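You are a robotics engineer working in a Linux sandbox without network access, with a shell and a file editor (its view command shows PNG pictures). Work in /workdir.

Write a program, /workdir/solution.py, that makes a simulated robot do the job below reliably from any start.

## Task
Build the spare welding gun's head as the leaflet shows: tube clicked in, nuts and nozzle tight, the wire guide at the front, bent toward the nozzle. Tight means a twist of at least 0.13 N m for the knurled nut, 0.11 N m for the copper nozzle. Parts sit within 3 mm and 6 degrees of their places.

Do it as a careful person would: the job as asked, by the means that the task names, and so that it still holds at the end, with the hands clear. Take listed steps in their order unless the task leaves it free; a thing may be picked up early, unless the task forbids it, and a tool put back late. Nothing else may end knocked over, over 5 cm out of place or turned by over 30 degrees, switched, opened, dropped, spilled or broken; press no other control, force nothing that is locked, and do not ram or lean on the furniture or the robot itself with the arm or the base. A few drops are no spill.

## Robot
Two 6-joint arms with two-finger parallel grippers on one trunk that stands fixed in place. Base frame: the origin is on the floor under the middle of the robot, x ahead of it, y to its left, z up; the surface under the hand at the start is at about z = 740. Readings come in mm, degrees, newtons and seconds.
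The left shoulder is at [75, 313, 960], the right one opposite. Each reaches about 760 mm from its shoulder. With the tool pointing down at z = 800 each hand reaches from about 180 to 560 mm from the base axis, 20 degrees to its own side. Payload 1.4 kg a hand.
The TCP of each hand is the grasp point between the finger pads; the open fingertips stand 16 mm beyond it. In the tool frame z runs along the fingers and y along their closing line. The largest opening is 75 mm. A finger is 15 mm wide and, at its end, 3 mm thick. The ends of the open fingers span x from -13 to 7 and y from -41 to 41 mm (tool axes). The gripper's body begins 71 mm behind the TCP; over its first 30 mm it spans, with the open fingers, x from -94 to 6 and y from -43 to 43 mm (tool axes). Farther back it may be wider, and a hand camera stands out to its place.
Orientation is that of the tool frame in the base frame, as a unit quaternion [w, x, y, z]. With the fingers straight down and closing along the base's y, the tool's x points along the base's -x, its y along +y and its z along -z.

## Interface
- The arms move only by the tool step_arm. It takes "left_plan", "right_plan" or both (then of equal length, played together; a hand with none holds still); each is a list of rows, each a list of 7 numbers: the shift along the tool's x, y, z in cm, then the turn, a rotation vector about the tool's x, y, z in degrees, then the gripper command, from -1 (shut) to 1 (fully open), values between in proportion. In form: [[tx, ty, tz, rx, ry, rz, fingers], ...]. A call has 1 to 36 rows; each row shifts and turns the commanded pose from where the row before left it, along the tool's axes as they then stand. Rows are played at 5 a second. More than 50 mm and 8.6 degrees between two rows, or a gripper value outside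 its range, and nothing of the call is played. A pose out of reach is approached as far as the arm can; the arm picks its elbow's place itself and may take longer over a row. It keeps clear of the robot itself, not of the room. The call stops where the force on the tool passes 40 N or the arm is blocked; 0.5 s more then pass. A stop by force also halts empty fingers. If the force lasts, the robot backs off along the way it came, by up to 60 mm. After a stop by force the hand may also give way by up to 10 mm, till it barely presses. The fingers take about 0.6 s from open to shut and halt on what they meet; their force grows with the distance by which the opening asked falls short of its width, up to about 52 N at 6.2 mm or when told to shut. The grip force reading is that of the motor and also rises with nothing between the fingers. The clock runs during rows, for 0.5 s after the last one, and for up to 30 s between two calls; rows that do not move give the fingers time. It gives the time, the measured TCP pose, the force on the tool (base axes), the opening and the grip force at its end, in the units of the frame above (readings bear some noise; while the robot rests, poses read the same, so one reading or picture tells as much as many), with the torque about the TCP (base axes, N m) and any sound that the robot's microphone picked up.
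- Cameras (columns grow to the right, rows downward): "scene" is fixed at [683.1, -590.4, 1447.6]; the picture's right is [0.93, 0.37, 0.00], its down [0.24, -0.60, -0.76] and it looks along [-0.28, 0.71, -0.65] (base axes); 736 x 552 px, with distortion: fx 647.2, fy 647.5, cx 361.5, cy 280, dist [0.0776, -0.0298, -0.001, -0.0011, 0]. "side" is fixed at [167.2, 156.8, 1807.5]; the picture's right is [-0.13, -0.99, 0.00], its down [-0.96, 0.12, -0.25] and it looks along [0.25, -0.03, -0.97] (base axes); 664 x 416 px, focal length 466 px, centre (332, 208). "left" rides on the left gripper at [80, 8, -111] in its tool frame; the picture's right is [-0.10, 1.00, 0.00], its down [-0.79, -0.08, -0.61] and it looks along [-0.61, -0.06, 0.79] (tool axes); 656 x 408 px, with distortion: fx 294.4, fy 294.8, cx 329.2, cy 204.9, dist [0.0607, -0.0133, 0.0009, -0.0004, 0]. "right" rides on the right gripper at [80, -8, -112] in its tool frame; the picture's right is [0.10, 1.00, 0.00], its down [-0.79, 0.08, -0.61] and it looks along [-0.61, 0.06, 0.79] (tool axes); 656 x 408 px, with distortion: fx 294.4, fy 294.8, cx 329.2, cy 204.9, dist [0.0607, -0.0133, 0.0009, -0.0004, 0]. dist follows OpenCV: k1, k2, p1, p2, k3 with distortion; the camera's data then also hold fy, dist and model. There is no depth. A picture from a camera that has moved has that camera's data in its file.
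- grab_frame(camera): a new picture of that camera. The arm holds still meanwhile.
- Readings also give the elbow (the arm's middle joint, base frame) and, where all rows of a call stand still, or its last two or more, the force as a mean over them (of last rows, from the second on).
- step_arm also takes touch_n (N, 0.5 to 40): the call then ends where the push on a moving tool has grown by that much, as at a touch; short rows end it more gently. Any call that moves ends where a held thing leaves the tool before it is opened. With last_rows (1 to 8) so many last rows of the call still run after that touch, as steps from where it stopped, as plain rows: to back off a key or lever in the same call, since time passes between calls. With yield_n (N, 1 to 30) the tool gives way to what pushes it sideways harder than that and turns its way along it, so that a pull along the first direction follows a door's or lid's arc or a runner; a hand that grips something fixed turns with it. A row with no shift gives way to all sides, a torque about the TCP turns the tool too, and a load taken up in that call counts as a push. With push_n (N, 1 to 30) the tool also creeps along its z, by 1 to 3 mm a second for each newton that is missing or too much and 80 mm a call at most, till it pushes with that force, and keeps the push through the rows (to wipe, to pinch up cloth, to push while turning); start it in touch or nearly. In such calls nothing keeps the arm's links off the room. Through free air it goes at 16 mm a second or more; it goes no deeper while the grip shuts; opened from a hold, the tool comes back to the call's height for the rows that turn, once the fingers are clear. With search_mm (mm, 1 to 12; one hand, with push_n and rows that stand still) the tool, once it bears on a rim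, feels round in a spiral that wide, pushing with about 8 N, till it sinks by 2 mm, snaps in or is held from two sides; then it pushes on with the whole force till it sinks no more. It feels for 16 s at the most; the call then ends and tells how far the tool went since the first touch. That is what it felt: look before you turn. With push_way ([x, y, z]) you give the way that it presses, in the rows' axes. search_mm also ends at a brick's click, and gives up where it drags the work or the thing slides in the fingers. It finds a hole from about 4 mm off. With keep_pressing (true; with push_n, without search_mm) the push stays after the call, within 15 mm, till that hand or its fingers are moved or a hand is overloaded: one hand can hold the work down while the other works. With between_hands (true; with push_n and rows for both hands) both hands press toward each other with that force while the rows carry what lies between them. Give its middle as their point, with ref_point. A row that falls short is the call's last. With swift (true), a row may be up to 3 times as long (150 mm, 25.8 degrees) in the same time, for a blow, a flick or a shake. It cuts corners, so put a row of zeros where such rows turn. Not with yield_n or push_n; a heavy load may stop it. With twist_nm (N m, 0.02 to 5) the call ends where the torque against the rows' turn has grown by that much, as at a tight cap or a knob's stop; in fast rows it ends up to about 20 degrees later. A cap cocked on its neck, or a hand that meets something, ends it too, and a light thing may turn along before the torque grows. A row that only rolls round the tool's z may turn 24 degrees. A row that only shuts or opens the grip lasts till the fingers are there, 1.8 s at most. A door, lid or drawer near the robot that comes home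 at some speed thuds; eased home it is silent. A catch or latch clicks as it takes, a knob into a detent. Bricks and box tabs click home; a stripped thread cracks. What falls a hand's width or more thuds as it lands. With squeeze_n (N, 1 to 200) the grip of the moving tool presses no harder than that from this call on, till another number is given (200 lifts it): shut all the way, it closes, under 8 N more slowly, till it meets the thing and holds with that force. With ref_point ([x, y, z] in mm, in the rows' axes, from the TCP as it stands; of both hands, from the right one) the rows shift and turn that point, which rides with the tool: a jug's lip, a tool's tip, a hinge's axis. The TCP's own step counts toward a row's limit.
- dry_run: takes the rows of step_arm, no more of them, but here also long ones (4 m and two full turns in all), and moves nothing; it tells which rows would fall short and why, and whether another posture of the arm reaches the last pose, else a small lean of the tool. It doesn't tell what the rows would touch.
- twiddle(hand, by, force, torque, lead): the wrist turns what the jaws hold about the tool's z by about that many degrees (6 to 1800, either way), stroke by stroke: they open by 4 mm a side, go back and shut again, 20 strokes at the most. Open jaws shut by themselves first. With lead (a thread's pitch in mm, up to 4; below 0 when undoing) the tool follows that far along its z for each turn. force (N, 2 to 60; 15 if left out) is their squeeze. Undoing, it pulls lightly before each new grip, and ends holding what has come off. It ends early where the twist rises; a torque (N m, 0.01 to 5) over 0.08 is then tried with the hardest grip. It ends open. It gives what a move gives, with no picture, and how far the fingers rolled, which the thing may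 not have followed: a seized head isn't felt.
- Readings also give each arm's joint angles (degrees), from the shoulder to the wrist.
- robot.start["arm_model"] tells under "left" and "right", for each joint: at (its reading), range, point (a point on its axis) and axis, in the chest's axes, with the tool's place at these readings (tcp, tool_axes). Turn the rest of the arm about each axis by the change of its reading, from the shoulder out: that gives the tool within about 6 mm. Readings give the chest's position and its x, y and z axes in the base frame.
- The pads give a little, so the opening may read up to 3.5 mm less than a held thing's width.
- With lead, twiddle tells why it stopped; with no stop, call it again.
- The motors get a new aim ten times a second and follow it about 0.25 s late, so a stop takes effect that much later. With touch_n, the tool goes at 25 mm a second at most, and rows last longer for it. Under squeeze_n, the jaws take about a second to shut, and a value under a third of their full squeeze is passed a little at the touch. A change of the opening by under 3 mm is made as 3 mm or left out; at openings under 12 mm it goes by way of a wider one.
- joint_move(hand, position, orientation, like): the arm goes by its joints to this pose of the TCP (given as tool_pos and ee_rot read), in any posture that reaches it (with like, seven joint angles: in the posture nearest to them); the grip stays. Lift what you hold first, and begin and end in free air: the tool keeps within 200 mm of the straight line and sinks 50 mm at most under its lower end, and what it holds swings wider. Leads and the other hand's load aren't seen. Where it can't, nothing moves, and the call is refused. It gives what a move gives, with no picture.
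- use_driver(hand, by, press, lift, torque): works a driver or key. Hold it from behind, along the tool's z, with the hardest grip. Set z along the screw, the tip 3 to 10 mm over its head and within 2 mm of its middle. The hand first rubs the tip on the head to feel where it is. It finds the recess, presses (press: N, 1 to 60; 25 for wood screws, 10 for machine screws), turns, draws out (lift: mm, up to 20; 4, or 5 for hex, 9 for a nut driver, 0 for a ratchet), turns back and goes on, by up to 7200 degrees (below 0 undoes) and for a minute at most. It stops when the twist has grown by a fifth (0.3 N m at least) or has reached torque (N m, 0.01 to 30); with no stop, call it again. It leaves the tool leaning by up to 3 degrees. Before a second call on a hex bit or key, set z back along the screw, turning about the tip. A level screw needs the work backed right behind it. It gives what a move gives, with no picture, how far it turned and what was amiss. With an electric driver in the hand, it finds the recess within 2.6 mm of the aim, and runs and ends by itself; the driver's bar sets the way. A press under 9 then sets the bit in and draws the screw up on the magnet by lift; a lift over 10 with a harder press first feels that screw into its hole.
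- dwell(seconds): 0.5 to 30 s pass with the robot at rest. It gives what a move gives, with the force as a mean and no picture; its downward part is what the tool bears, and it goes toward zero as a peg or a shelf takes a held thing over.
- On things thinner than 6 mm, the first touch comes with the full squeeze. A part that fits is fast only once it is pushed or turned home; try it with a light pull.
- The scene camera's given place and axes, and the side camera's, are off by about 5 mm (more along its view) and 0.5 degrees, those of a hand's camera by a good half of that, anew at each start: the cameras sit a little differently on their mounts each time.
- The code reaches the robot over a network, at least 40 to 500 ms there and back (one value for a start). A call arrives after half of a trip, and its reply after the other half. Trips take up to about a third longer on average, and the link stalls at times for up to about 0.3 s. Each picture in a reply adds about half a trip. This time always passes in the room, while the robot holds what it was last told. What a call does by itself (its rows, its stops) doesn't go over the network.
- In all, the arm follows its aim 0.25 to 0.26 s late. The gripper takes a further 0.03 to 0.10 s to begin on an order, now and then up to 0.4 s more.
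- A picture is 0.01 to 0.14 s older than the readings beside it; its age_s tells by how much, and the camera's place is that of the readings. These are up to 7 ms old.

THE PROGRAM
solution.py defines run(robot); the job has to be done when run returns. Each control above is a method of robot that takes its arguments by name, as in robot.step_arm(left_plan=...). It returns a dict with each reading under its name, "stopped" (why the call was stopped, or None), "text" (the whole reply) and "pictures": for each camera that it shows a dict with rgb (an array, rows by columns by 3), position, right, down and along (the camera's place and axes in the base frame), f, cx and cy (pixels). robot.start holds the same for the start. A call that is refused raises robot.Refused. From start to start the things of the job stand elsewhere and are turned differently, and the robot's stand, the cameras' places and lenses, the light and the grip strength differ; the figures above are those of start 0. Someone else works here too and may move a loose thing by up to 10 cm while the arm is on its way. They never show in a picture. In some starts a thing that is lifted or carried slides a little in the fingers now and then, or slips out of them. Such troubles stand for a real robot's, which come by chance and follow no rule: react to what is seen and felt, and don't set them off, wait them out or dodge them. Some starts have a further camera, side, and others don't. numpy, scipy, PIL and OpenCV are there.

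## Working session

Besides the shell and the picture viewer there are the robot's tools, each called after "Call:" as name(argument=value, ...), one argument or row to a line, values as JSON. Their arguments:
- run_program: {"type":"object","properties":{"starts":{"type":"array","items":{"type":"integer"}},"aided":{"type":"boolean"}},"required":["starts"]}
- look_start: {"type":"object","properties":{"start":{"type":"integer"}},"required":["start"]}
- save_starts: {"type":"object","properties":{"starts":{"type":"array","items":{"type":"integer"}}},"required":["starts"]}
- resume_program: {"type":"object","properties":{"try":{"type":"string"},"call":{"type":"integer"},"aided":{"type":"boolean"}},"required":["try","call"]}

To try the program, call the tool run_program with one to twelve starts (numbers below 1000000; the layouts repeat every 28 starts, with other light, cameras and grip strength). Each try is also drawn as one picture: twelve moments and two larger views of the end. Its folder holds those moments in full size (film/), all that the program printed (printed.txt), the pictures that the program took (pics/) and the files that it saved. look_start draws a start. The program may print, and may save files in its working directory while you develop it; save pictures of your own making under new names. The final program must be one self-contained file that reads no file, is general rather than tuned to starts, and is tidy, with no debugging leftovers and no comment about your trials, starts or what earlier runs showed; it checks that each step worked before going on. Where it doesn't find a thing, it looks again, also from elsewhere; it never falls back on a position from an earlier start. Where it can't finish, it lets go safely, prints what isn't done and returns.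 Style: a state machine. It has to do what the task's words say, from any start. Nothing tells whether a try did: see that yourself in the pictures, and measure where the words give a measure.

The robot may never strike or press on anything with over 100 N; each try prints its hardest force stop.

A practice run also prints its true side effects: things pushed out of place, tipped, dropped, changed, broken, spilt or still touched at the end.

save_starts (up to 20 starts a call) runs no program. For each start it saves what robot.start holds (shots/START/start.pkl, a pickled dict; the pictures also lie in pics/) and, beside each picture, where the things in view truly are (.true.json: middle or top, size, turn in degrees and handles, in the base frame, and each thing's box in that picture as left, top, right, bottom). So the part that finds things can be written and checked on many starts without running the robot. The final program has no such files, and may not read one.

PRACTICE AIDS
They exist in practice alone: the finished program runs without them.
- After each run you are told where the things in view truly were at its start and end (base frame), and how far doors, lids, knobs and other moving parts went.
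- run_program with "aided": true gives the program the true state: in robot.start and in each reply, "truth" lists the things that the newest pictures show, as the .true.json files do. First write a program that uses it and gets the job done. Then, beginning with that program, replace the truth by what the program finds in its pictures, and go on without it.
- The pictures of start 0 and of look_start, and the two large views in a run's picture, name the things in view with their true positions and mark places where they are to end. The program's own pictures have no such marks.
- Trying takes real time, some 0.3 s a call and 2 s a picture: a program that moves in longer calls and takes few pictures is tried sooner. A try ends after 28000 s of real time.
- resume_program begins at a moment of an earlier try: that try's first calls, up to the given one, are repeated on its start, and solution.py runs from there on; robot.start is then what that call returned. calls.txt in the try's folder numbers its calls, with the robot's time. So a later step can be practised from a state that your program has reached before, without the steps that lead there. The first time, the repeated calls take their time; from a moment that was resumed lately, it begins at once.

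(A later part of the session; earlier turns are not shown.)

```bash
cd /workdir; cat src/f_parts.py
```

```text
# ---------------------------------------------------------------------------------------------
# The parts, the ways to hold them, and the choice of hand and grasp
# ---------------------------------------------------------------------------------------------

UPRIGHT, ON_SIDE, UPSIDE_DOWN = np.eye(4), turn(0, 90), turn(0, 180)
MOVE_COST = 9.0
TILTS, DEPTHS = [*range(-170, 30, 10), *range(24, 60, 4), *range(60, 181, 10)], (0, 4, 7, 10, 12, 14, 16)
SQUARE, SWINGING = [(0, 18), (0, 9)], [(0, 11)]
SKEWED = SQUARE + [(skew, 14 + 0.6 * abs(skew)) for skew in (-45, -36, -24, -12, 12, 24, 36, 45)]


class Grasps:
    """Ways to hold a part. Each has a frame on the part, the tool's pose in that frame, a width and a cost."""

    def __init__(self, ways):
        self.holds, self.hands, self.widths, self.costs = (np.array(column) for column in zip(*ways))

    def avoid(self, k):
        """Makes a grasp that has failed dearer, and those like it."""
        alike = self.hands[:, :3, 2] @ self.hands[k, :3, 2] > math.cos(13 * RAD)
        self.costs += (self.widths == self.widths[k]) * (3 + 3 * alike)


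def carrying_grasps(holds):
    """A hold is a point of the part, the azimuths to come from, the width there and a cost."""
    grasps = Grasps([(shift(*point), tool_axes(azimuth, tilt) @ shift(x=2, z=-depth), width, cost + 0.25 * depth)
                     for point, azimuths, width, cost in holds for azimuth in azimuths for tilt in TILTS for depth in DEPTHS])
    lifts = 2.2 - FINGERS[1].height(grasps.holds @ grasps.hands)
    lifts *= (lifts > 0) & (lifts < 5) & (norm(grasps.hands[:, :3, 3]) > 13)
    grasps.hands, grasps.costs = shift(z=lifts) @ grasps.hands, grasps.costs + 0.25 * lifts
    return grasps


def turning_grasps(height, width):
    """The fingers reach down to a height on a round part, with their lowest edge across its axis."""
    tilts = np.arange(-20, 91, 5)
    hands = tool_axes(0, tilts) @ shift(-FINGER_FRONT * np.minimum(tilts / 45, 1), 0, np.maximum(tilts - 45, 0) / 6 - FINGER_TIP)
    return Grasps([(shift(z=height), shift(z=-FINGERS[1].height(hand)) @ hand, width, 0) for hand in hands])


class Part(Thing):
    """The part goes to place, on its host, by sinking from rise mm above it; it looks the same when
    turned by period. Its first three rests are steady enough to plan with."""

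    def __init__(self, name, kind, shape, rests, period, holds, host, place, rise):
        super().__init__(name, shape, [(shift(z=-shape.height(pose)) @ pose, p) for pose, p in rests])
        self.kind, self.host, self.place, self.rise = kind, host, place, rise
        self.turns, self.grasps = turn(2, np.arange(0, 360, period)), carrying_grasps(holds)
        self.fast = self.loose_fit = kind in ("plate", "arm", "wire")

    @property
    def goal(self):
        """Its place, given where its host truly sits."""
        return self.place if self.host is None else self.host.pose @ inverse(self.host.place) @ self.place

    @property
    def likely_rests(self):
        """Its first rest and the one it was last seen in; the nozzle is as likely to lie as to stand."""
        return [rest for k, rest in enumerate(self.rests)
                if k == 0 or self.kind == "nozzle" or rest[0][2, :3] @ self.pose[2, :3] > 0.9]

    @property
    def middle(self):
        return apply(self.pose, self.shape.skin[0].mean(0))

    @property
    def over_head(self):
        return norm((self.pose - self.goal)[:2, 3]) < 40 and self.pose[2, 3] > SEAT - 10


def parts_in_order():
    """The leaflet's steps."""
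    parts, level = [], SEAT
    for name, colour, height in (("collimator lens", "green", 12), ("focus lens", "blue", 12), ("seal frame", "dark", 9),
                                 ("cover glass", "red", 12), ("front plate", "grey", 12)):
        boss = name == "front plate"
        parts.append(Part(name, "plate", plate_shape(colour, height, boss),
                          [(UPRIGHT, 180), (ON_SIDE, 360 if boss else 180)] + [(UPSIDE_DOWN, 180)] * boss, 180,
                          [((x, y, height / 2), (azimuth,), width, cost) for x, y, azimuth, width, cost in
                           ((0, 0, 0, 40, 0), (-22, 0, 0, 40, 6), (0, 0, 90, 72, 9), (0, -11, 90, 72, 12))],
                          None, shift(z=level), STUD_TOP - level))
        level += height
    front, socket = parts[-1], level - 6
    nuts = [Part("knurled nut", "nut", nut_shape(), [(UPRIGHT, 1), (ON_SIDE, 360), (UPSIDE_DOWN, 1)], 15,
                 [((0, 0, 15), (0,), 20, 0), ((0, 0, 19), (0,), 20, 1), ((0, 0, 4), (0,), 12, 8)],
                 None, shift(x=x, z=level), STUD_TOP - level)
            for x in (-STUD_X, STUD_X)]
    tube = Part("scale tube", "tube", tube_shape(), [(ON_SIDE, 360), (UPRIGHT, 1)], 15,
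                [((0, 0, 50), (0,), 15, 0)], front, shift(z=socket), 18)
    walls = [(apply(turn(2, side), (12, -2 * way, 9)), (side + 90 * way,), 3.5, 8) for side in (0, 90, 180) for way in (-1, 1)]
    guide = Part("guide arm", "arm", guide_arm_shape(),
                 [(UPRIGHT, 360)] + [(turn(1, 90 * side) @ turn(2, 8.9 * side), 360) for side in (-1, 1)], 360,
                 [((0, -30, 6), (90, 270), 17.7, 0), ((0, 0, 6), (90, 270), 27.5, 1), ((0, -15.7, 6), (0, 180), 58.9, 2)] + walls,
                 front, shift(z=level), 65)
    nozzle = Part("copper nozzle", "nozzle", nozzle_shape(), [(UPRIGHT, 1), (turn(0, 108), 360)], 15,
                  [((0, 0, 7), (0,), 22, 0)], tube, shift(z=socket + 63), 8)
    wire = Part("wire guide", "wire", wire_guide_shape(),
                [(pose, 360) for pose in (turn(1, 90), turn(1, -90), ON_SIDE, turn(0, -78.7), UPRIGHT)], 360,
                [((0, 0, 32), (0, 90, 180, 270), 13, 0)], guide, shift(y=SOCKET_Y, z=socket), 18)
    return parts + nuts + [tube, guide, nozzle, wire]


class Reach:
    """What each grasp of a part costs one arm at one pose. There is a row for each turn of the part that looks
    the same and each style of the jaws: their skew, to which a long part turns as they shut, and their extra opening.
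    The slow test for room around the hand is made on demand."""

    def __init__(self, arm, part, grasps, pose, rise, styles, fitting=False):
        self.arm, self.part, self.pose, self.rise, self.widths = arm, part, pose, rise, grasps.widths
        self.turns = np.repeat(part.turns, len(styles), 0)
        skews, extras = np.tile(styles, (len(part.turns), 1)).T[..., None]
        holds = pose @ self.turns[:, None] @ grasps.holds
        pivots = shift(*np.moveaxis(holds[..., :3, 3], -1, 0))
        self.tools = pivots @ turn(2, skews) @ inverse(pivots) @ holds @ grasps.hands
        self.openings = np.minimum(grasps.widths + extras, FULL_GAP)
        skews = np.broadcast_to(np.abs(skews), self.openings.shape)
        tilts = 180 - lean(self.tools)
        self.own = skews / 6 + 1.5 * (extras < 10) + (tilts / 32) ** 2 + fitting * 14 * ramp(tilts, 32, 52)
        self.costs, self.upward = np.full(tilts.shape, np.inf), np.zeros(tilts.shape, bool)
        self.tested = False
        able = (FINGERS[1].height(self.tools) > 0) & (CAMERA_BODY.height(self.tools) > 0) & (tilts < 105)
        able &= (skews == 0) | (grasps.widths < 50)
        self.costs[able] = self.own[able] + self._cost(joint_room(arm.joints(self.tools[able], 1)), 12)

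    @staticmethod
    def _cost(free, clear):
        """Grazing something is a last resort."""
        cost = 6 / np.maximum(clear, 0.8) + (clear < 0.8) * (35 - 10 * clear) + 50 / np.maximum(free, 3)
        return np.where((clear > -1.5) & (free > 3), cost, np.inf)

    def test(self):
        arm, able = self.arm, np.isfinite(self.costs)
        others = arm.room.obstacles(self.part)
        with_part = np.vstack([others, apply(self.pose, self.part.shape.skin[0])])

        def cost_at(moved, points, gaps=self.openings):
            q, gaps = arm.joints(moved(self.tools[able]), 1), np.broadcast_to(gaps, able.shape)[able]
            return self._cost(joint_room(q), np.minimum(arm.clearance(q, gaps, points, 12), 2 * arm.height(q, gaps) - 1.5))

        self.costs[able] = cost_at(lambda T: T, with_part)
        able = np.isfinite(self.costs)
        outs = np.array([np.maximum(*(cost_at(lambda T: backed_off(T, upward, d), with_part) for d in (18, STANDOFF))) + upward
                         for upward in (False, True)])
        holding = [cost_at(lambda T: shift(z=z) @ T, others, self.widths) for z in (0, self.rise + 10)]
        eyes = apply(backed_off(self.tools[able], False), arm.mount.pose[:3, 3])
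        blind = arm.room.hidden(apply(self.pose, self.part.shape.corners).mean(0), eyes, self.part)
        self.costs[able] = self.own[able] + 10 * blind + np.max([self.costs[able], outs.min(0), *holding], 0)
        self.upward[able] = outs.argmin(0)
        self.tested = True


class Move:
    """One arm takes a part by one grasp, and either sets it down at a stop or, with none, fits it."""

    def __init__(self, start, end, k, fitting):
        self.arm, self.part, grasps = start.arm, start.part, start.part.grasps
        first, second = start.costs[:, k].argmin(), end.costs[:, k].argmin()
        self.approach, self.opening = inverse(start.pose) @ start.tools[first, k], start.openings[first, k]
        self.grasp, self.width = start.turns[first] @ grasps.holds[k] @ grasps.hands[k], grasps.widths[k]
        self.index, self.lift, self.release = k, start.rise + 10, end.openings[second, k]
        self.in_upward, self.out_upward = start.upward[first, k], end.upward[second, k]
        self.spin = end.turns[second] @ inverse(start.turns[first])
        self.stop = None if fitting else end.pose

    @property
    def goal(self):
        return (self.part.goal if self.stop is None else self.stop) @ self.spin


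def cheapest_way(part, places):
    """Places hold a Reach for each arm; gives the cost and the moves from the first place to the last."""
    costs = np.array([[reach.costs.min(0) for reach in place] for place in places]).reshape(len(places), -1)
    own = np.tile(part.grasps.costs, len(HANDS)) + MOVE_COST
    togo, ways = np.r_[np.full(len(places) - 1, np.inf), 0], [[] for _ in places]
    for _ in range(3):
        ends = (costs + togo[:, None]).argmin(0)
        totals = costs + own + (costs + togo[:, None]).min(0)
        ways = [[(i, ends[k], *divmod(k, len(part.grasps.costs)))] + ways[ends[k]] if totals[i, k] < togo[i] else ways[i]
                for i, k in enumerate(totals.argmin(1))]
        togo = np.minimum(togo, totals.min(1))
    return togo[0], [(places[i][arm], places[j][arm], grasp) for i, j, arm, grasp in ways[0]]


def next_move(room, part, stops):
    """The first move of the best way to a part's place; a way by the table is sought if the direct one is poor."""
    def place(*where):
        return [Reach(arm, part, part.grasps, *where) for arm in room.arms]

    upright, raised = abs(part.pose[2, 2]) > 0.9, part.shape.height(part.pose) > 4
    long = part.kind in (("plate", "arm") if upright else ("tube", "wire"))
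    places = [place(part.pose, 22 * raised, SKEWED if long else SQUARE), place(part.goal, part.rise, SQUARE, True)]
    for poses in ([], stops):
        places[1:1] = [place(pose, 10, SQUARE[:1]) for pose in poses]
        while True:
            cost, way = cheapest_way(part, places)
            untested = {reach for move in way for reach in move[:2] if not reach.tested}
            if not untested:
                break
            for reach in untested:
                reach.test()
        if cost < 2 * MOVE_COST + 12:
            break
    if not way:
        raise Trouble(f"neither hand can take the {part.name}")
    return Move(*way[0], len(way) == 1)


def table_stops(room, part, ground, rests):
    """Poses in which a part may be set down: on free spots amid the points known to be table."""
    grid = np.mgrid[-400:400:15, -300:300:15].reshape(2, -1).T
    sides = ConvexHull(ground).equations
    grid = grid[(grid @ sides[:, :2].T + sides[:, 2]).max(1) < 0]
    gaps = cKDTree(room.obstacles(part)[:, :2]).query(grid)[0]
    spots = {tuple(grid[(norm(grid - apply(room.base.pose, (370, y, 0))[:2]) + 5 * np.maximum(75 - gaps, 0)).argmin()])
             for y in (-170, 0, 170)}
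    return [shift(*spot) @ turn(2, yaw) @ rest for spot in spots for rest, period in rests
            for yaw in np.arange(0, period, 20)]


def resting_place(room, arm, ground):
    """Where a held part can best be left on the table, however it lies in the hand."""
    part = arm.load
    poses = (np.array(table_stops(room, part, ground, part.rests))[:, None] @ part.turns).reshape(-1, 4, 4)
    sunk = np.maximum(1.5 - arm.height(arm.joints(poses @ inverse(part.node.pose), 1), arm.gap), 1.5) - 1.5
    poses = shift(z=sunk) @ poses
    q = arm.joints(poses @ inverse(part.node.pose), 1)
    free = np.minimum(joint_room(q), 2 * arm.clearance(q, arm.gap + 18, room.obstacles(), 10))
    return poses[(3 * sunk + 60 / np.maximum(free, 0.1)).argmin()]


def best_push(room, part, seed):
    """How shut fingers can push a part away from other things and toward the robot: the arm and the tool's
    first and last pose. Chance has a say, so that a push that was of no use isn't made again and again."""
    others, skin = room.obstacles(part), apply(part.pose, part.shape.skin[0])
    middle, easy, rng = part.middle * [1, 1, 0], apply(room.base.pose, (330, 0, TABLE_HEIGHT)), np.random.default_rng(seed)
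    asides, tilts = (a.ravel() for a in np.meshgrid((0, -30, 30), (15, 30, 0, 45, 55)))
    lengths, top, pushes = np.arange(0, 81, 10), skin[:, 2].max(), []
    for way in turn(2, np.arange(0, 360, 20))[:, :3, 0]:
        gaps = part.shape.clearance(shift(*np.outer(way, lengths)) @ part.pose, others, 40)
        topples = np.ptp(skin @ way) < top
        costs = 0.2 * norm(middle + np.outer(lengths, way) - easy) - gaps - 0.1 * lengths - 30 * topples + rng.uniform(0, 10)
        pushes += [(costs[k], lengths[k], way) for k in (3, 5, 8) if gaps[:k + 1].min() > min(gaps[0] - 2, 6)]
    for _, length, way in sorted(pushes, key=lambda push: push[0]):
        path = middle + np.outer(np.linspace(-20, length, 6) - ((middle - skin) @ way).max(), way)
        path = np.vstack([path[0] + STANDOFF * EZ, path])
        for arm in sorted(room.arms, key=lambda arm: norm(arm.home - middle)):
            hands = tool_axes(azimuth_of(middle - arm.home) + asides, tilts) @ shift(z=-FINGER_TIP)
            hands = shift(z=max(top - 12, 3) - FINGERS[1].height(hands)) @ hands
            for tools in shift(*path.T) @ hands[:, None]:
                q = arm.joints(tools, 1)
                if joint_room(q).min() > 4 and min(arm.clearance(q, 0, others, 5).min(), arm.clearance(q[:2], 0, skin, 5).min()) > 3:
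                    return arm, tools[1], tools[-1]
    raise Trouble(f"neither hand can push the {part.name}")
```

```bash
cd /workdir; cat src/e_motion.py
```

```text
# ---------------------------------------------------------------------------------------------
# Moving the arms
# ---------------------------------------------------------------------------------------------

CAMERA_BODY, WRIST_BODY, FOREARM_BODY, PLATFORM = camera_shape(), wrist_shape(), forearm_shape(), platform_shape()
PARKED = np.array([-20.0, -12.0, 100.0, 65.0, 90.0, 0.0])
STANDOFF = 40.0
STIFFNESS = np.array([80, 80, 80, 10, 10, 10]) * 1000 * RAD ** 2
TRUNK = np.array([(x, y, z) for x, z in ((170, 830), (170, 873), (110, 873)) for y in range(-430, 431, 20)]
                 + [(*apply(arm_foot(hand) @ turn(2, a), 70 * EX)[:2], z)
                    for hand in HANDS for a in range(-90, 91, 18) for z in range(890, 1000, 25)])


class Trouble(Exception):
    """A step did not work."""


def backed_off(tool, upward, distance=STANDOFF):
    """The open hand comes and goes along its fingers or, where that is blocked, from above."""
    return shift(z=distance) @ tool if upward else tool @ shift(z=-distance)


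class Arm(ArmModel):
    """The motors lag behind their command, so both the command and the readings are kept."""

    def __init__(self, hand, room):
        super().__init__(hand, room.belief, room.base)
        self.room, self.load, self.grip = room, None, None
        self.opening = self.told_opening = self.hold_gap = FULL_GAP
        self.read()
        self.command = self.aim = self.q

    def reading(self, name):
        return np.array(self.room.readings[f"{self.hand}_{name}"])

    def read(self):
        T = shift(*self.reading("tool_pos"))
        T[:3, :3] = Rotation.from_quat(np.roll(self.reading("ee_rot"), -1)).as_matrix()
        self.follow(joints_for(self.hand, inverse(arm_foot(self.hand)) @ T), float(self.reading("finger_gap")))

    def bodies(self, q, gap):
        poses = self.poses(q)
        bodies = self.gripper(poses[-1], gap) + [(CAMERA_BODY, poses[-1]), (WRIST_BODY, poses[3]), (FOREARM_BODY, poses[2])]
        return bodies + ([(self.load.shape, poses[-1] @ self.load.node.pose)] if self.load else [])

    def height(self, q, gap):
        return np.min([shape.height(poses) for shape, poses in self.bodies(q, gap)], 0)

    def clearance(self, q, gap, points, most):
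        """For each row of joint angles, how far the arm and its load stay from the points."""
        return np.min([shape.clearance(poses, points, most) for shape, poses in self.bodies(q, gap)], 0)

    def step(self, rows, command=None, **options):
        """Plays rows of shifts (mm) and turns, which end at command; gives the reason of a stop, if any."""
        grip, self.told_opening = 2 * self.opening / FULL_GAP - 1, self.opening
        plan = [[*map(float, np.array(row) * [0.1, 0.1, 0.1, 1, 1, 1]), float(grip)] for row in rows]
        reply = self.room.call("step_arm", **{f"{self.hand}_plan": plan}, **options)
        stopped = reply["stopped"] or ("out of reach" if "out of reach" in reply["text"] else None)
        if stopped or command is not None:
            self.command = self.aim = self.q if stopped else command
        if self.load and self.gap < self.hold_gap - min(5, self.hold_gap / 2):
            part = self.load
            self.unload()
            part.known = False
            raise Trouble(f"the {part.name} slipped out of the fingers")
        return stopped

    def take_on(self, part, grasp):
        """From now on the part rides with the tool, whose pose in the part's frame is grasp."""
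        part.holder, self.load, self.hold_gap = self, part, self.gap
        part.node.pose = self.grip = inverse(grasp)

    def unload(self):
        part = self.load
        self.belief.reset(part.node, part.pose, variances(2, 2, 2, 2, 2, 2))
        part.holder = self.load = None

    def still(self, rows=1, **options):
        return self.step(np.zeros((rows, 6)), **options)

    def shut(self, squeeze):
        self.opening = 0.0
        self.still(2, squeeze_n=squeeze)

    def play(self, path, pace=44.0, spin=7.8, **options):
        """Takes the command through these joint angles, by at most pace (mm) and spin (degrees) a row.
        A new opening of the jaws is made first."""
        knots = np.vstack([self.command, np.clip(path, *JOINT_RANGE.T)])
        dense = np.vstack([np.linspace(a, b, 12, endpoint=False) for a, b in zip(knots, knots[1:])] + [knots[-1:]])
        poses = links(self.hand, dense)[-1]
        moves = inverse(poses[:-1]) @ poses[1:]
        effort = np.maximum(norm(moves[:, :3, 3]) / pace, Rotation.from_matrix(moves[:, :3, :3]).magnitude() / RAD / spin)
        done = np.r_[0, np.cumsum(effort + 1e-9)]
        rates = np.ones(math.ceil(done[-1]))
        if len(rates) > 2:
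            rates = np.r_[0.5, rates[1:], 0.7, 0.3]
        if self.opening != self.told_opening:
            rates = np.r_[0, rates]
        marks = np.r_[0, np.cumsum(rates)] / rates.sum() * done[-1]
        stations = np.stack([np.interp(marks, done, column) for column in dense.T], 1)
        poses = links(self.hand, stations)[-1]
        rows = [untwist(move).round(6) for move in inverse(poses[:-1]) @ poses[1:]]
        for first in range(0, len(rows), 36):
            stopped = self.step(rows[first:first + 36], stations[min(first + 36, len(rows))], **options)
            if stopped:
                return stopped
        return None

    def line(self, start, goal):
        count = 2 + int(norm(goal[:3, 3] - start[:3, 3]) / 12)
        return self.joints(np.array([blend(start, goal, s) for s in np.linspace(0, 1, count)]))

    def glide(self, *goals, pace=15.0, gain=1.0, **options):
        """Moves straight through poses. The command keeps its lead over the last aim, and makes up for
        a share (gain) of what the tool has fallen short of that aim."""
        start = self.aim + gain * (self.q - self.aim)
        stations = (self.poses(start)[-1],) + goals
        path = np.vstack([self.line(a, b)[1:] for a, b in zip(stations, goals)])
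        stopped = self.play(path + self.command - start, pace, **options)
        if not stopped:
            self.aim = path[-1]
        return stopped

    def settle(self, goal, across, along, tries=5):
        """Corrects the command until the tool is within across (level) and along (upright) mm of a pose."""
        for attempt in range(tries + 1):
            miss = self.tool[:3, 3] - goal[:3, 3]
            tilt = norm(untwist(inverse(goal) @ self.tool)[3:])
            if norm(miss[:2]) < across and abs(miss[2]) < along and tilt < 1.0:
                return True
            if attempt < tries and self.glide(goal, gain=0.8):
                break
        return False

    def advance(self, goal, upward, slack, look):
        """Closes in on a pose in steps, since the joints lag evenly as long as they keep their way. Before the fingers
        pass the part, look() gives the pose anew, and the sideways error is brought under slack (mm)."""
        def station(distance):
            return backed_off(goal, upward, distance) @ shift(y=aside)

        def step_to(distance, gain=0.8):
            if self.glide(station(distance), pace=8, gain=gain):
                raise Trouble(f"the {self.hand} hand was stopped")
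            return norm((self.tool - station(distance))[:3, 3]) < 6.5

        for aside in (0, 1.2, -1.2):
            step_to(30, 0 if aside else 0.8)
            step_to(19)
            for _ in range(4):
                goal = look()
                if abs(untwist(inverse(station(19)) @ self.tool)[1]) < slack:
                    break
                step_to(19, 0.7)
            step_to(9)
            if step_to(4) and step_to(0):
                self.settle(goal, 2.5, 1.5, 2)
                return
        raise Trouble(f"something is in the way of the {self.hand} hand")

    def bear(self, point, force):
        """Adds to the force (N) with which a point of the load bears on something. The command leads
        by as much as the soft joints yield, so the hand keeps its place and its lean."""
        spots, aim = apply(self.poses(self.q + 0.01 * np.eye(7, 6))[-1], apply(inverse(self.tool), point)), self.aim
        lead = (spots[:6] - spots[6]) @ force / 0.01 / STIFFNESS
        stopped = self.play([self.command + lead], 14, 3)
        if not stopped:
            self.aim = aim
        return stopped

    def press(self, point, forces):
        """Bears down with each force in turn, until the load clicks, and eases off again."""
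        rest, aim, clicks = self.command, self.aim, self.room.clicks
        for more in np.diff(forces, prepend=0):
            if self.bear(point, -more * EZ) or self.room.clicks > clicks:
                break
        self.play([rest], 25, 5)
        self.aim = aim
        return self.room.clicks > clicks

    def resync(self):
        """Sets the command to where the tool is, if the robot lets it."""
        T = arm_foot(self.hand) @ links(self.hand, self.q)[-1]
        with contextlib.suppress(Trouble):
            self.room.call("joint_move", hand=self.hand, position=T[:3, 3].tolist(),
                           orientation=np.roll(Rotation.from_matrix(T[:3, :3]).as_quat(), 1).tolist(),
                           like=np.insert(self.q, 2, 0).tolist())
            self.command = self.aim = self.q

    def ways_up(self, q):
        """Ways to gain height, each with a cost: at the shoulder, perhaps after rising straight."""
        risen = self.joints(shift(z=45) @ self.poses(q)[-1])
        return [(lift + cost, [*knots, np.clip(knots[-1] + np.array([0, -1, 0, 0.8, 0, 0]) * lift, *JOINT_RANGE.T)])
                for cost, knots in [(0, [q])] + [(20, [q, risen])] * int(joint_room(risen) > 1) for lift in (0, 6, 13, 22, 33)]

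    def route(self, goal):
        """The lowest way to these joint angles that stays clear of everything."""
        points = self.room.obstacles()
        gap = self.gap if self.load else max(self.gap, self.opening)
        ways = [(a + b, up + down[::-1]) for a, up in self.ways_up(self.q) for b, down in self.ways_up(goal)]
        best = (-np.inf, None)
        for _, knots in sorted(ways, key=lambda way: way[0]):
            path = np.vstack([np.linspace(a, b, 2 + int(np.abs(b - a).max() / 2)) for a, b in zip(knots, knots[1:])])
            tips = self.poses(path)[-1][:, :3, 3]
            gaps = np.minimum(self.clearance(path, gap, points, 30), self.height(path, gap))
            wanted = np.minimum(gaps[0] + 0.2 * norm(tips - tips[0]), gaps[-1] + 0.2 * norm(tips - tips[-1])) - 2
            spare = np.mean([(gaps - np.minimum(wanted, enough)).min() for enough in (8, 25)])
            best = max(best, (spare, knots[1:]), key=lambda b: b[0])
            if (gaps >= np.minimum(wanted, 25)).all():
                return knots[1:]
        if best[0] < -9:
            raise Trouble(f"no clear way for the {self.hand} arm")
        return best[1]

    def travel(self, goal):
        """Only one arm is over the table at a time."""
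        if goal is not PARKED:
            self.room.arms[1 - HANDS.index(self.hand)].park()
        self.play(self.route(goal))
        if norm((self.tool - self.poses(goal)[-1])[:3, 3]) > 30:
            self.resync()
            raise Trouble(f"the {self.hand} arm did not get to its goal")

    def park(self):
        if np.abs(self.q - PARKED).max() > 5:
            self.travel(PARKED)


class Room:
    """The robot, its latest readings, and everything that is known about the things."""

    def __init__(self, robot):
        self.robot, self.readings = robot, dict(robot.start)
        self.belief = Belief()
        self.base = self.belief.add(shift(z=-TABLE_HEIGHT), variances(0.1, 0.1, 3, 0.1, 0.1, 0.1))
        self.arms = [Arm(hand, self) for hand in HANDS]
        self.things, self.clicks = [], 0

    def add(self, thing):
        thing.node = self.belief.add(np.eye(4), np.zeros((6, 6)))
        self.things.append(thing)
        return thing

    def call(self, name, **arguments):
        try:
            reply = getattr(self.robot, name)(**arguments)
        except self.robot.Refused as refusal:
            raise Trouble(f"{name} was refused: {refusal}") from refusal
        self.readings.update(reply)
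        heard = reply["text"].partition("heard:")[2]
        self.clicks += "snap" in heard or "click" in heard
        for arm in self.arms:
            arm.read()
        return reply

    def obstacles(self, without=None):
        bodies = [t for t in self.things if t.known and t.holder is None and t is not without]
        points = [apply(t.pose, np.vstack([t.shape.skin[0], t.shape.corners])) for t in bodies]
        return np.vstack([apply(self.base.pose, TRUNK)] + points)

    def screens(self, without):
        return [(t.shape, t.pose) for t in self.things if t.known and t is not without] + [(PLATFORM, self.base.pose)]

    def hidden(self, point, eyes, without=None):
        """From which eyes a point is hidden by something that isn't close to it."""
        ends = [(shape, apply(inverse(pose), eyes), apply(inverse(pose), point)) for shape, pose in self.screens(without)]
        return np.any([shape.hides(eyes, point, 8, 0) for shape, eyes, point in ends if shape.distance(point[None]) > 30], 0)

    def view(self, arm):
        reply = self.call("grab_frame", camera=arm.hand)
        return View(reply["pictures"][arm.hand], arm, self)
```

```bash
cd /workdir; cat src/h_hands.py
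```

```text
# ---------------------------------------------------------------------------------------------
# Fitting a held part, and turning a threaded one
# ---------------------------------------------------------------------------------------------

SPOTS = np.mgrid[-6:6.1:0.3, -6:6.1:0.3].reshape(2, -1).T
DIAGONALS = [np.array([x, y]) / math.sqrt(2) for y in (-1, 1) for x in (-1, 1)]
ROCKING = ((1.5, 0), (2.2, 1.5), (3, -1.5), (3.8, 1.5), (4.6, -1.5), (5.4, 1.5))
HOOKING = ((8, 10, 3), (5, 10, 9), (-7, 10, 9), (-8, 10, -12), (-12, 3, -4))
LEDGE, BOSS_HEIGHT, TUBE_SPIGOT = 139.0, 12.0, 8.0
INSIDE, ASTRAY = 3.4, 9.0
TIGHT = {"nut": 0.13, "nozzle": 0.11}
PUSHES, DRAW = (10, 16, 22, 28), 3.0
KNURLS = {"nut": (15.5, 20), "nozzle": (2, 22)}


def leaning(height, corner, tilt, yaw=0.0, push=8.0):
    """A station in which the part leans, and is pushed, toward one of its corners."""
    return height, push * corner, (-tilt * corner[1], tilt * corner[0], yaw)


class Fitting:
    """Brings a held part into its place. Heights are counted from there."""

    def __init__(self, lookout, move):
        self.lookout, self.move, self.arm, self.part = lookout, move, move.arm, move.part

    def at(self, height, spot=(0, 0), tilt=(0, 0, 0)):
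        """The tool's pose that puts the part there."""
        goal = self.move.goal
        middle = goal[:3, 3]
        return twist([*middle + (*spot, height), *tilt]) @ shift(*-middle) @ goal @ inverse(self.part.node.pose)

    @property
    def offset(self):
        return self.part.pose[:3, 3] - self.move.goal[:3, 3]

    def feasible(self):
        """Whether the hand, as the part now lies in it, can go all the way."""
        q = self.arm.joints(np.array([self.at(height) for height in (0, self.part.rise + 10)]))
        points = self.lookout.room.obstacles()
        gaps = [shape.clearance(poses, points, 5) for shape, poses in self.arm.bodies(q, self.arm.gap)[:-1]]
        return joint_room(q).min() > 1 and np.min(gaps) > -3

    def hover(self, mouth, spot, sweep, gain):
        """Brings the part just above a mouth, by sight. It comes from the same side each time, which
        takes up the play of the joints. What it still misses by is kept as the trim of the next moves."""
        away = self.move.goal[:2, 3] - self.arm.home[:2]
        side = spot + sweep * np.array([-away[1], away[0]]) / norm(away)
        for _ in range(4):
            self.arm.glide(*(self.at(mouth + z, s) for z, s in ((10, spot), (10, side), (8, spot), (4, spot))), pace=6, gain=gain)
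            self.lookout.sight(self.arm)
            off, gain = self.offset - (*spot, mouth + 4), 0.7
            self.trim = off * [0.4, 0.4, 1]
            if norm(off[:2]) < 0.9 and abs(off[2]) < 3:
                return
        if norm(off) > ASTRAY:
            raise Trouble(f"the {self.part.name} cannot be brought over its place")

    def slide(self, *stations, **options):
        """Moves through (height, spot, tilt) with no correction, so the part presses on what is in its way."""
        self.arm.glide(*(shift(*-self.trim) @ self.at(*station) for station in stations), gain=0, **options)

    def land(self, mouth, spot, depth):
        """Sets the part down on a mouth; true if it goes in by depth."""
        self.slide((mouth - depth - 2.2, spot), pace=2)
        if -2 < mouth - depth - self.offset[2] < 0.2:
            self.slide((mouth - depth - 5.2, spot), pace=2)
        return mouth - self.offset[2] > depth

    def enter(self, mouth, depth=INSIDE, play=1.0):
        """Tries the likeliest spot that is left, allowing for the way in which the part drifts as it comes down.
        The camera errs most along its line of sight."""
        sight = SPOTS @ turn(2, azimuth_of((self.part.pose - self.arm.camera)[:2, 3]))[:2, :2]
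        odds, drift = (1 + norm(sight / (1.6, 0.9)) ** 2) ** -2, np.zeros(2)
        for k in range(20):
            spot = SPOTS[odds.argmax()]
            self.hover(mouth, spot - drift, 7, 0.0 if k else 0.8)
            if self.land(mouth, spot - drift, depth):
                return
            drift += (self.offset[:2] - spot) / (k + 2)
            odds *= 1 - 0.9 * np.exp(-(norm(SPOTS - self.offset[:2]) / play) ** 2)
        raise Trouble(f"the {self.part.name} does not go on")

    def joint_rooms(self, stations):
        return joint_room(self.arm.joints(np.array([self.at(*station) for station in stations])))

    def corners(self, height, tilt):
        """The corners toward which the part can lean, those that leave the joints most room first."""
        room = self.joint_rooms(leaning(height, corner, tilt) for corner in DIAGONALS)
        return [DIAGONALS[k] for k in np.argsort(-room) if room[k] >= min(2, room.max())]

    def hook_on(self, mouth):
        """The ring fits the boss too closely to be aimed at it. So it is set down askew, with one corner
        hanging beside the boss, and drawn back until that corner catches and the ring drops."""
        corners = self.corners(mouth, 10)
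        for k, yaw in enumerate((0, 2, -2, 0, 4, -4, 6, -6)):
            self.slide(*(leaning(mouth + z, corners[k % len(corners)], tilt, yaw, push)
                         for z, tilt, push in HOOKING), pace=3, spin=2)
            if mouth - self.offset[2] > INSIDE:
                return
            self.hover(mouth + 6, np.zeros(2), 2, 0.0)
        raise Trouble(f"the {self.part.name} does not go onto the boss")

    def lower(self, floor, ledge=None):
        """Slides the part down to a height. It leans to pass the ledge where the studs get thicker;
        where it sticks it is rocked, toward each corner in turn."""
        aim, straight, corners = self.offset[2], True, self.corners(self.offset[2], 5)
        if ledge is not None:
            aim = ledge - 8
            self.slide(*(leaning(height, corners[0], 3.5) for height in (self.offset[2], aim)), pace=3, spin=2)
        for k in range(18):
            height = self.offset[2]
            if norm(self.offset[:2]) > ASTRAY:
                raise Trouble(f"the {self.part.name} has gone beside its place")
            if height > max(aim + 6, floor + 8):
                self.slide(*(leaning(aim, corners[k % len(corners)], *way) for way in ROCKING), pace=5, spin=1.2)
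                straight = False
            elif aim > floor - 7 or not straight:
                aim, straight = max(min(height, aim) - 12, floor - 7), True
                self.slide((aim,), pace=4)
            else:
                self.slide((floor - 1,), pace=4)
                return
        raise Trouble(f"the {self.part.name} sticks on its way down")

    def holds_fast(self):
        """A light pull, which lifts a loose part out."""
        self.slide((22,), pace=4)
        if self.offset[2] > 8:
            return False
        self.slide((0,), pace=4)
        return True

    def click_in(self):
        for _ in range(3):
            self.enter(self.part.rise)
            self.lower(0)
            if self.arm.press(self.part.pose[:3, 3], PUSHES) or self.holds_fast():
                return
        raise Trouble(f"the {self.part.name} does not click in")

    def creep(self, start, stop, height, spot):
        """Takes the aim from one height toward another in small steps, until the part has passed a height."""
        way = np.sign(stop - start)
        for aim in np.arange(start, stop, 2.5 * way):
            self.slide((aim, spot), pace=3)
            if way * (self.offset[2] - height) > 0:
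                return True
        return False

    def hang_in(self):
        """The wire guide tips the guide arm as far as the play of its ring allows. So it is lifted again, which
        lets the arm lie flat, and draws the arm forward until the ring bears on the boss, before it is let down."""
        self.enter(self.part.rise, depth=5.5)
        middle = ((self.part.place - self.move.goal)[0, 3], 0)
        self.slide((9, middle, (3, 0, 0)), (-2, middle, (3, 0, 0)), pace=3, spin=2)
        for _ in range(3):
            self.creep(2, 20, self.offset[2] + 3.5, middle)
            socket, lifted = apply(self.part.pose, 10 * EZ), self.offset[2]
            self.arm.bear(socket, -DRAW * EY)
            seated = self.creep(lifted - 2, -12, 1.0, middle)
            self.arm.bear(socket, (0.7 if seated else 1) * DRAW * EY)
            if seated:
                return
        raise Trouble(f"the {self.part.name} sticks in its socket")

    def start_thread(self):
        """Presses a threaded part on and gives it as much of a first turn as the joints allow."""
        mouth, turns = self.part.rise, [((0, 0), (0, 0, yaw)) for yaw in range(-12, 1, 3)]
        self.enter(mouth)
        turned = turns[np.minimum(self.joint_rooms((mouth, *turned) for turned in turns), 2).argmax()]
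        self.slide((mouth - 24,), (mouth - 24, *turned), pace=4, spin=2)
        if norm(self.offset[:2]) > 3.5 or mouth - self.offset[2] < INSIDE:
            raise Trouble(f"the {self.part.name} has missed its thread")
        self.slide((mouth, *turned), pace=4)

    def run(self):
        part = self.part
        if part.kind == "plate":
            self.enter(part.rise)
            self.lower(0, LEDGE - part.place[2, 3])
        elif part.kind == "arm":
            self.enter(part.rise, TUBE_SPIGOT + INSIDE, 2.5)
            self.lower(BOSS_HEIGHT + 14)
            self.hook_on(BOSS_HEIGHT)
            self.lower(0)
        elif part.kind == "tube":
            self.click_in()
        elif part.kind == "wire":
            self.hang_in()
        else:
            self.start_thread()


class Screwing:
    """Turns a threaded part clockwise, in the longest strokes that one of the hands can make.
    The open hand swings back at a height that is clear, and dips to grip."""

    DIP = 3.5

    def __init__(self, room, part):
        self.part, grasps, choices = part, turning_grasps(*KNURLS[part.kind]), []
        for arm in room.arms:
            reach = Reach(arm, part, grasps, part.goal, 0, SWINGING)
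            reach.test()
            worst = reach.costs
            for steps in range(1, 10):
                worst = np.maximum(worst, np.roll(reach.costs, -steps, 0))
                choices.append((worst.min() + 40 / steps, arm, reach, steps, *np.unravel_index(worst.argmin(), worst.shape)))
        cost, self.arm, reach, steps, last, k = min(choices, key=lambda choice: choice[0])
        if not np.isfinite(cost):
            raise Trouble(f"neither hand can turn the {part.name}")
        self.grasp = shift(z=-self.DIP) @ part.turns[last] @ grasps.holds[k] @ grasps.hands[k]
        self.arc, self.width, self.opening = 15.0 * steps, grasps.widths[k], reach.openings[last, k]
        self.upward = reach.upward[(last + steps) % len(part.turns), k]
        self.angle = self.arc

    def at(self, angle, lift=0.0):
        return self.part.goal @ shift(z=lift) @ turn(2, angle) @ self.grasp

    def swing(self, angle, hop=0.0, **options):
        """Moves round the part's axis, higher by hop on the way."""
        angles = np.linspace(self.angle, angle, 2 + int(abs(angle - self.angle) / 10))[1:]
        stopped = self.arm.glide(*(self.at(a, hop * (a != angle)) for a in angles), gain=0, **options)
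        self.angle = angle + heading(inverse(self.at(angle) @ inverse(self.grasp)) @ self.arm.tool @ inverse(self.grasp)) * bool(stopped)
        return stopped or ""

    def stroke(self, torque):
        """Takes a new grip and turns; gives the angle turned and whether the torque ended it."""
        arm = self.arm
        arm.opening = self.opening
        if self.angle < self.arc:
            self.swing(self.arc, self.DIP)
        arm.settle(self.at(self.arc), 2.0, 1.5, 2)
        arm.shut(200)
        if abs(arm.gap - self.width + 1.5) > 3.5:
            raise Trouble(f"the {self.part.name} is not between the fingers")
        stopped = self.swing(0.0, -6.0, twist_nm=torque)
        if stopped and "torque" not in stopped:
            raise Trouble(f"the hand lost the {self.part.name} or was stopped while turning it")
        return self.arc - self.angle, bool(stopped)

    def run(self):
        """Spins the part down, tightens it, and proves that it then bears more than the twist asked."""
        for _ in range(int(4500 / self.arc)):
            if self.stroke(0.1)[1]:
                self.stroke(0.2)
                angle, stopped = self.stroke(TIGHT[self.part.kind] + 0.02)
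                if stopped and angle < 30:
                    return
        raise Trouble(f"the {self.part.name} does not get tight")
```

```bash
cd /workdir; cat src/b_shapes.py
```

```text
# ---------------------------------------------------------------------------------------------
# Shapes: convex solids (for hiding, colour and clearance) and the edges that pictures show
# ---------------------------------------------------------------------------------------------

class Solid:
    def __init__(self, corners, colour):
        hull = ConvexHull(corners)
        self.corners, self.colour = np.asarray(corners, float), colour
        self.faces = self.corners[hull.simplices]
        self.normals = hull.equations[:, :3]
        self.planes = hull.equations[np.unique(hull.equations.round(3), axis=0, return_index=True)[1]]
        self.centre = (self.corners.min(0) + self.corners.max(0)) / 2
        self.radius = norm(self.corners - self.centre).max()

    def distance(self, points):
        return (points @ self.planes[:, :3].T + self.planes[:, 3]).max(-1)

    def cuts(self, points, eye, grow, start):
        """Whether the solid lies on the way from each point to the eye, from start (mm) on."""
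        way = eye - points
        way /= norm(way)[:, None]
        hit = norm(np.cross(self.centre - points, way)) < self.radius + max(grow, 0)
        near = np.flatnonzero(hit)
        height = points[near] @ self.planes[:, :3].T + self.planes[:, 3] - grow
        rate = way[near] @ self.planes[:, :3].T + 1e-9
        at = -height / rate
        enter = np.maximum(np.where(rate < 0, at, -np.inf).max(1), start)
        leave = np.minimum(np.where(rate > 0, at, np.inf).min(1), norm(eye - points[near]))
        hit[near] = enter < leave
        return hit


class Shape:
    """An edge sample holds: point, tangent, the normals of its two faces, rounding, kind.
    Kind 0 is a fixed edge; kinds -1 and 1 are the two outlines of a cone, which follow the eye."""

    def __init__(self):
        self.solids = []
        self.samples = np.zeros((0, 14))
        self._skin = None

    def _add(self, points, tangent, n1, n2, rounding=0.0, kind=0):
        rows = np.zeros((len(points), 14))
        rows[:, :3], rows[:, 3:6], rows[:, 6:9], rows[:, 9:12] = points, tangent, n1, n2
        rows[:, 12], rows[:, 13] = rounding, kind
        self.samples = np.vstack([self.samples, rows])

    def line(self, a, b, n1, n2=None, rounding=0.0):
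        a, b = np.array(a, float), np.array(b, float)
        length = norm(b - a)
        end = min(1.5 / length, 0.3)
        share = np.linspace(end, 1 - end, max(2, round(1.8 * math.sqrt(length))))
        self._add(a + share[:, None] * (b - a), (b - a) / length, n1, n1 if n2 is None else n2, rounding)

    def outline(self, corners, normal):
        for i, corner in enumerate(corners):
            self.line(corner, corners[i - 1], normal)

    def square(self, centre, half):
        self.outline([np.array(centre) + [a * half, b * half, 0] for a, b in ((1, 1), (-1, 1), (-1, -1), (1, -1))], EZ)

    def circle(self, centre, radius, up=1, slope=None, at=np.eye(4)):
        a = np.linspace(0, 2 * math.pi, round(8 + 2 * radius), endpoint=False)
        out = np.c_[np.cos(a), np.sin(a), 0 * a]
        R = at[:3, :3]
        side = up * EZ if slope is None else (out + slope * EZ) / math.hypot(1, slope)
        self._add(apply(at, centre + radius * out), np.cross(EZ, out) @ R.T, up * R[:, 2], side @ R.T)

    def block(self, low, high, colour, at=np.eye(4)):
        corners = [[x, y, z] for x in (low[0], high[0]) for y in (low[1], high[1]) for z in (low[2], high[2])]
        self.solids.append(Solid(apply(at, corners), colour))

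    def box_edges(self, low, high, rounding=0.0, skip=(), at=np.eye(4)):
        ends = {-1: np.array(low, float) + rounding, 1: np.array(high, float) - rounding}
        for k in range(3):
            i, j = (k + 1) % 3, (k + 2) % 3
            for a, b in ((1, 1), (-1, 1), (-1, -1), (1, -1)):
                if (i, a) in skip or (j, b) in skip:
                    continue
                start = ends[-1].copy()
                start[i], start[j] = ends[a][i], ends[b][j]
                stop = start.copy()
                stop[k] = ends[1][k]
                self.line(apply(at, start), apply(at, stop), a * at[:3, i], b * at[:3, j], rounding)

    def box(self, low, high, colour, rounding=0.0, skip=(), at=np.eye(4)):
        self.block(np.array(low) + 0.3 * rounding, np.array(high) - 0.3 * rounding, colour, at)
        self.box_edges(low, high, rounding, skip, at)

    def rod(self, z0, z1, r0, r1, colour, at=np.eye(4)):
        a = np.linspace(0, 2 * math.pi, 16, endpoint=False)
        rings = [np.c_[r * np.cos(a), r * np.sin(a), z + 0 * a] for z, r in ((z0, r0), (z1, r1))]
        self.solids.append(Solid(apply(at, np.vstack(rings)), colour))

    def cone(self, z0, z1, r0, r1, colour, rims=(True, True), at=np.eye(4)):
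        self.rod(z0, z1, r0, r1, colour, at)
        slope = (r0 - r1) / (z1 - z0)
        for shown, z, r, up in zip(rims, (z0, z1), (r0, r1), (-1, 1)):
            if shown:
                self.circle(z * EZ, r, up, slope, at)
        share = np.linspace(0, 1, round(2 + 2.5 * math.sqrt(z1 - z0)))[1:-1]
        for kind in (-1, 1):
            self._add(apply(at, np.outer(z0 + share * (z1 - z0), EZ)), at[:3, 2], slope * EX, 0,
                      r0 + share * (r1 - r0), kind)

    def edges(self, eye):
        """Points and tangents of the edges that face the eye."""
        P, T, n1, n2 = (self.samples[:, i:i + 3] for i in (0, 3, 6, 9))
        r, kind = self.samples[:, 12], self.samples[:, 13]
        sight = eye - P
        along = (sight * T).sum(1)
        across = sight - along[:, None] * T
        far = norm(across) + 1e-9
        across /= far[:, None]
        aside = np.cross(T, across)
        sight /= norm(sight)[:, None]
        f1, f2 = (n1 * sight).sum(1), (n2 * sight).sum(1)
        outer = (f1 > 0) != (f2 > 0)
        seen = (np.maximum(f1, f2) > 0.1) & (outer | ((r < 1.01) & (np.minimum(f1, f2) > 0.08)))
        out = np.where(outer[:, None], aside * np.sign((aside * (n1 + n2)).sum(1))[:, None], (n1 + n2) * 0.707)
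        cone = kind != 0
        cos = np.clip((r - n1[:, 0] * along) / far, -1, 1)
        seen[cone] = np.abs(cos[cone]) < 0.9
        out[cone] = (across * cos[:, None] + aside * (kind * np.sqrt(1 - cos ** 2))[:, None])[cone]
        tangent = T - np.where(cone, n1[:, 0], 0)[:, None] * out
        return (P + r[:, None] * out)[seen], tangent[seen]

    def hides(self, points, eye, grow=-0.2, start=0.4):
        hidden = np.zeros(len(points), bool)
        for solid in self.solids:
            hidden |= solid.cuts(points, eye, grow, start)
        return hidden

    def distance(self, points):
        return np.min([solid.distance(points) for solid in self.solids], 0)

    def height(self, poses):
        return (poses[..., 2, :3] @ self.corners.T).min(-1) + poses[..., 2, 3]

    def clearance(self, poses, points, most):
        """For each pose of the shape, its distance from the nearest point, up to most."""
        corners, gaps = self.corners, np.full(len(poses), float(most))
        for first in range(0, len(poses), 40):
            some = poses[first:first + 40]
            near = points[within(points, apply(some, corners).reshape(-1, 3), most)]
            local = apply(inverse(some), near)
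            which, close = np.nonzero(within(local, corners, most))
            np.minimum.at(gaps, first + which, self.distance(local[which, close]))
        return gaps

    @property
    def corners(self):
        return np.vstack([solid.corners for solid in self.solids])

    @property
    def skin(self):
        """Points strewn evenly over the surface, with their normals and colours."""
        if self._skin is None:
            rng = np.random.default_rng(0)
            faces = np.vstack([s.faces for s in self.solids])
            normals = np.vstack([s.normals for s in self.solids])
            colours = np.array([s.colour for s in self.solids for _ in s.faces])
            area = norm(np.cross(faces[:, 1] - faces[:, 0], faces[:, 2] - faces[:, 0]))
            pick = rng.choice(len(faces), 500, p=area / area.sum())
            points = (faces[pick] * rng.dirichlet([1, 1, 1], len(pick))[:, :, None]).sum(1)
            bare = self.distance(points + 0.2 * normals[pick]) > 0
            self._skin = points[bare], normals[pick][bare], colours[pick][bare]
        return self._skin


SEAT, STUD_X, STUD_TOP = 82.0, 26.0, 148.0
SOCKET_Y, LEAFLET_WIDTH = -36.0, 420.0
BLOCK_TOP, TUBE_IN_BLOCK, WIRE_IN_BLOCK = 26.0, (0, -35, 8), (0, 35, 8)
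FOOT, FAR_END = (2, -1), (1, 1)


def gun_shape():
    s = Shape()
    s.box((-60, -50, 0), (60, 50, 7.7), "dark")
    for a in (-1, 1):
        for b in (-1, 1):
            s.circle(np.array([50 * a, 40 * b, 9.3]), 4.5)
        s.block((-34, 20 * a, 8), (34, 32 * a, 41.5), "dark")
        s.line((-32, 20 * a, 41.5), (32, 20 * a, 41.5), EZ)
        s.cone(SEAT, STUD_TOP - 2.5, 2.45, 2.45, "grey", (False, False), shift(x=a * STUD_X))
        s.rod(STUD_TOP - 2.5, STUD_TOP, 2.45, 1.3, "grey", shift(x=a * STUD_X))
    s.box((-36, -20, 8), (36, 20, SEAT), "grey", 3.3, [FOOT])
    s.circle((SEAT + 0.2) * EZ, 11.0)
    s.outline([(-21.3, -20.1, 53.9), (-6.7, -20.1, 53.9), (-14, -20.1, 69)], -EY)
    grip = shift(36, 0, 70.5) @ turn(1, 11.3)
    s.block((-3, -15.5, -38), (109, 15.5, 1), "grey", grip)
    s.box((16, -5.85, -3), (45.8, 5.85, 7.2), "dark", 1.5, [FOOT], grip)
    s.rod(109, 123, 13, 13, "dark", grip @ shift(z=-19.4) @ turn(1, 90))
    return s


def plate_shape(colour, height, boss=False):
    s = Shape()
    s.box((-36, -20, 0), (36, 20, height), colour, 0.5)
    for z, up in ((height, 1), (0, -1)):
        for a in (-1, 1):
            s.circle(np.array([a * STUD_X, 0, z]), 2.95, up)
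        if not boss:
            s.circle(z * EZ, 10.9, up)
    if boss:
        s.box((-9.5, -9.5, height - 0.5), (9.5, 9.5, 24), colour, 0.5, [FOOT])
        s.circle(24 * EZ, 6.25)
    return s


def nut_shape():
    s = Shape()
    s.cone(0, 9.5, 6, 6, "dark", (True, False))
    s.cone(9.5, 20.9, 9.9, 9.9, "dark")
    s.circle(20.9 * EZ, 2.7)
    s.circle(0 * EZ, 2.7, -1)
    return s


def tube_shape():
    s = Shape()
    s.cone(0, 18, 6, 6, "grey", (True, False))
    s.cone(18, 63, 7.5, 7.5, "grey")
    s.cone(63, 71, 4.45, 4.45, "grey", (False, True))
    return s


def guide_arm_shape():
    s = Shape()
    for quarter in range(4):
        s.block((10.2, -13.75, 0), (13.75, 13.75, 11.8), "brass", turn(2, 90 * quarter))
    s.box_edges((-13.75, -13.75, 0), (13.75, 13.75, 11.8), 0.5)
    s.box((-8.85, -45.1, 0), (8.85, -13.7, 11.8), "brass", 0.5, [FAR_END])
    s.square((0, 0, 11.8), 10.2)
    s.square((0, SOCKET_Y, 11.8), 4.5)
    return s


def nozzle_shape():
    s = Shape()
    s.cone(0, 14, 10.9, 10.9, "copper")
    s.cone(14, 36, 10, 4, "copper", (False, True))
    s.circle(0 * EZ, 5.3, -1)
    return s


def wire_guide_shape():
    s = Shape()
    s.box((-3.9, -3.9, 0.8), (3.9, 3.9, 18.2), "brass", 0.3, [(2, 1)])
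    s.box((-6.45, -6.45, 18), (6.45, 6.45, 43.8), "brass", 0.8)
    s.cone(43.8, 69, 2.8, 2.8, "copper", (False, False))
    s.cone(0, 40, 2.8, 2.8, "copper", (False, True), shift(z=69) @ turn(0, -32))
    return s


def block_shape():
    s = Shape()
    s.box((-21.9, -60, 0), (21.9, 60, BLOCK_TOP - 0.2), "wood")
    return s


def stand_shape():
    """The tube and the wire guide as far as they stand out of their block."""
    s = Shape()
    for part, offset in ((tube_shape(), TUBE_IN_BLOCK), (wire_guide_shape(), WIRE_IN_BLOCK)):
        s.solids += [Solid(solid.corners + offset, solid.colour) for solid in part.solids[1:]]
        samples = part.samples + np.pad(offset, (0, 11))
        s.samples = np.vstack([s.samples, samples[samples[:, 2] >= BLOCK_TOP]])
    return s


def leaflet_shape():
    """The sheet and its foot, with the origin at the middle of the sheet's lower edge."""
    s = Shape()
    s.block((-LEAFLET_WIDTH / 2, 0, 0), (LEAFLET_WIDTH / 2, 3, 297), "white", turn(0, -27))
    s.block((-LEAFLET_WIDTH / 2, 0, 0), (LEAFLET_WIDTH / 2, 220, 3), "white")
    return s


def platform_shape():
    """The shelf on which the arms stand, in the robot's base frame."""
    s = Shape()
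    s.block((-100, -432, 826), (165, 432, 868), "dark")
    return s


FINGER_FRONT, FINGER_TIP = 6.5, 16.0
FINGER_CUTS = ((FINGER_TIP, -6, 2.8), (0, -25, 5), (-14, -39, 9.5), (-35, -70, 16), (-47, -95, 21), (-71, -95, 21))


def finger_shape(side):
    """One finger in the tool's frame, its pad in the plane y = 0."""
    s = Shape()
    cuts = [[(x, y, z) for x in (back, FINGER_FRONT) for y in (0, side * thick)] for z, back, thick in FINGER_CUTS]
    s.solids = [Solid(a + b, "dark") for a, b in zip(cuts, cuts[1:])]
    return s


def open_jaws_shape():
    """The outline of the open fingers as their own camera sees it."""
    s = Shape()
    for side in (-1, 1):
        for path in ([(6.5, 2.15, 14.5), (6.5, 6.95, -13), (6.5, 18.35, -40)], [(-8.4, 0, 14), (-42.9, 2.6, -17)]):
            path = [(x, side * (FULL_GAP / 2 + y), z) for x, y, z in path]
            for a, b in zip(path, path[1:]):
                s.line(a, b, EX)
    return s


def palm_shape():
    s = Shape()
    s.block((-94, -43, -92), (6, 43, -60), "dark")
    s.block((-96, -30, -200), (-14, 30, -92), "dark")
    return s


def camera_shape():
    s = Shape()
    s.block((-14, -12, -129), (85, 12, -115), "dark")
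    s.block((-12, -21, -24), (12, 21, 1), "dark", shift(80, 0, -111.4) @ turn(1, -37.5))
    return s


def wrist_shape():
    s = Shape()
    s.block((-102, -32, 40), (32, 32, 108), "dark")
    return s


def forearm_shape():
    s = Shape()
    s.block((-95, -40, 60), (-25, 40, 280), "white")
    return s
```

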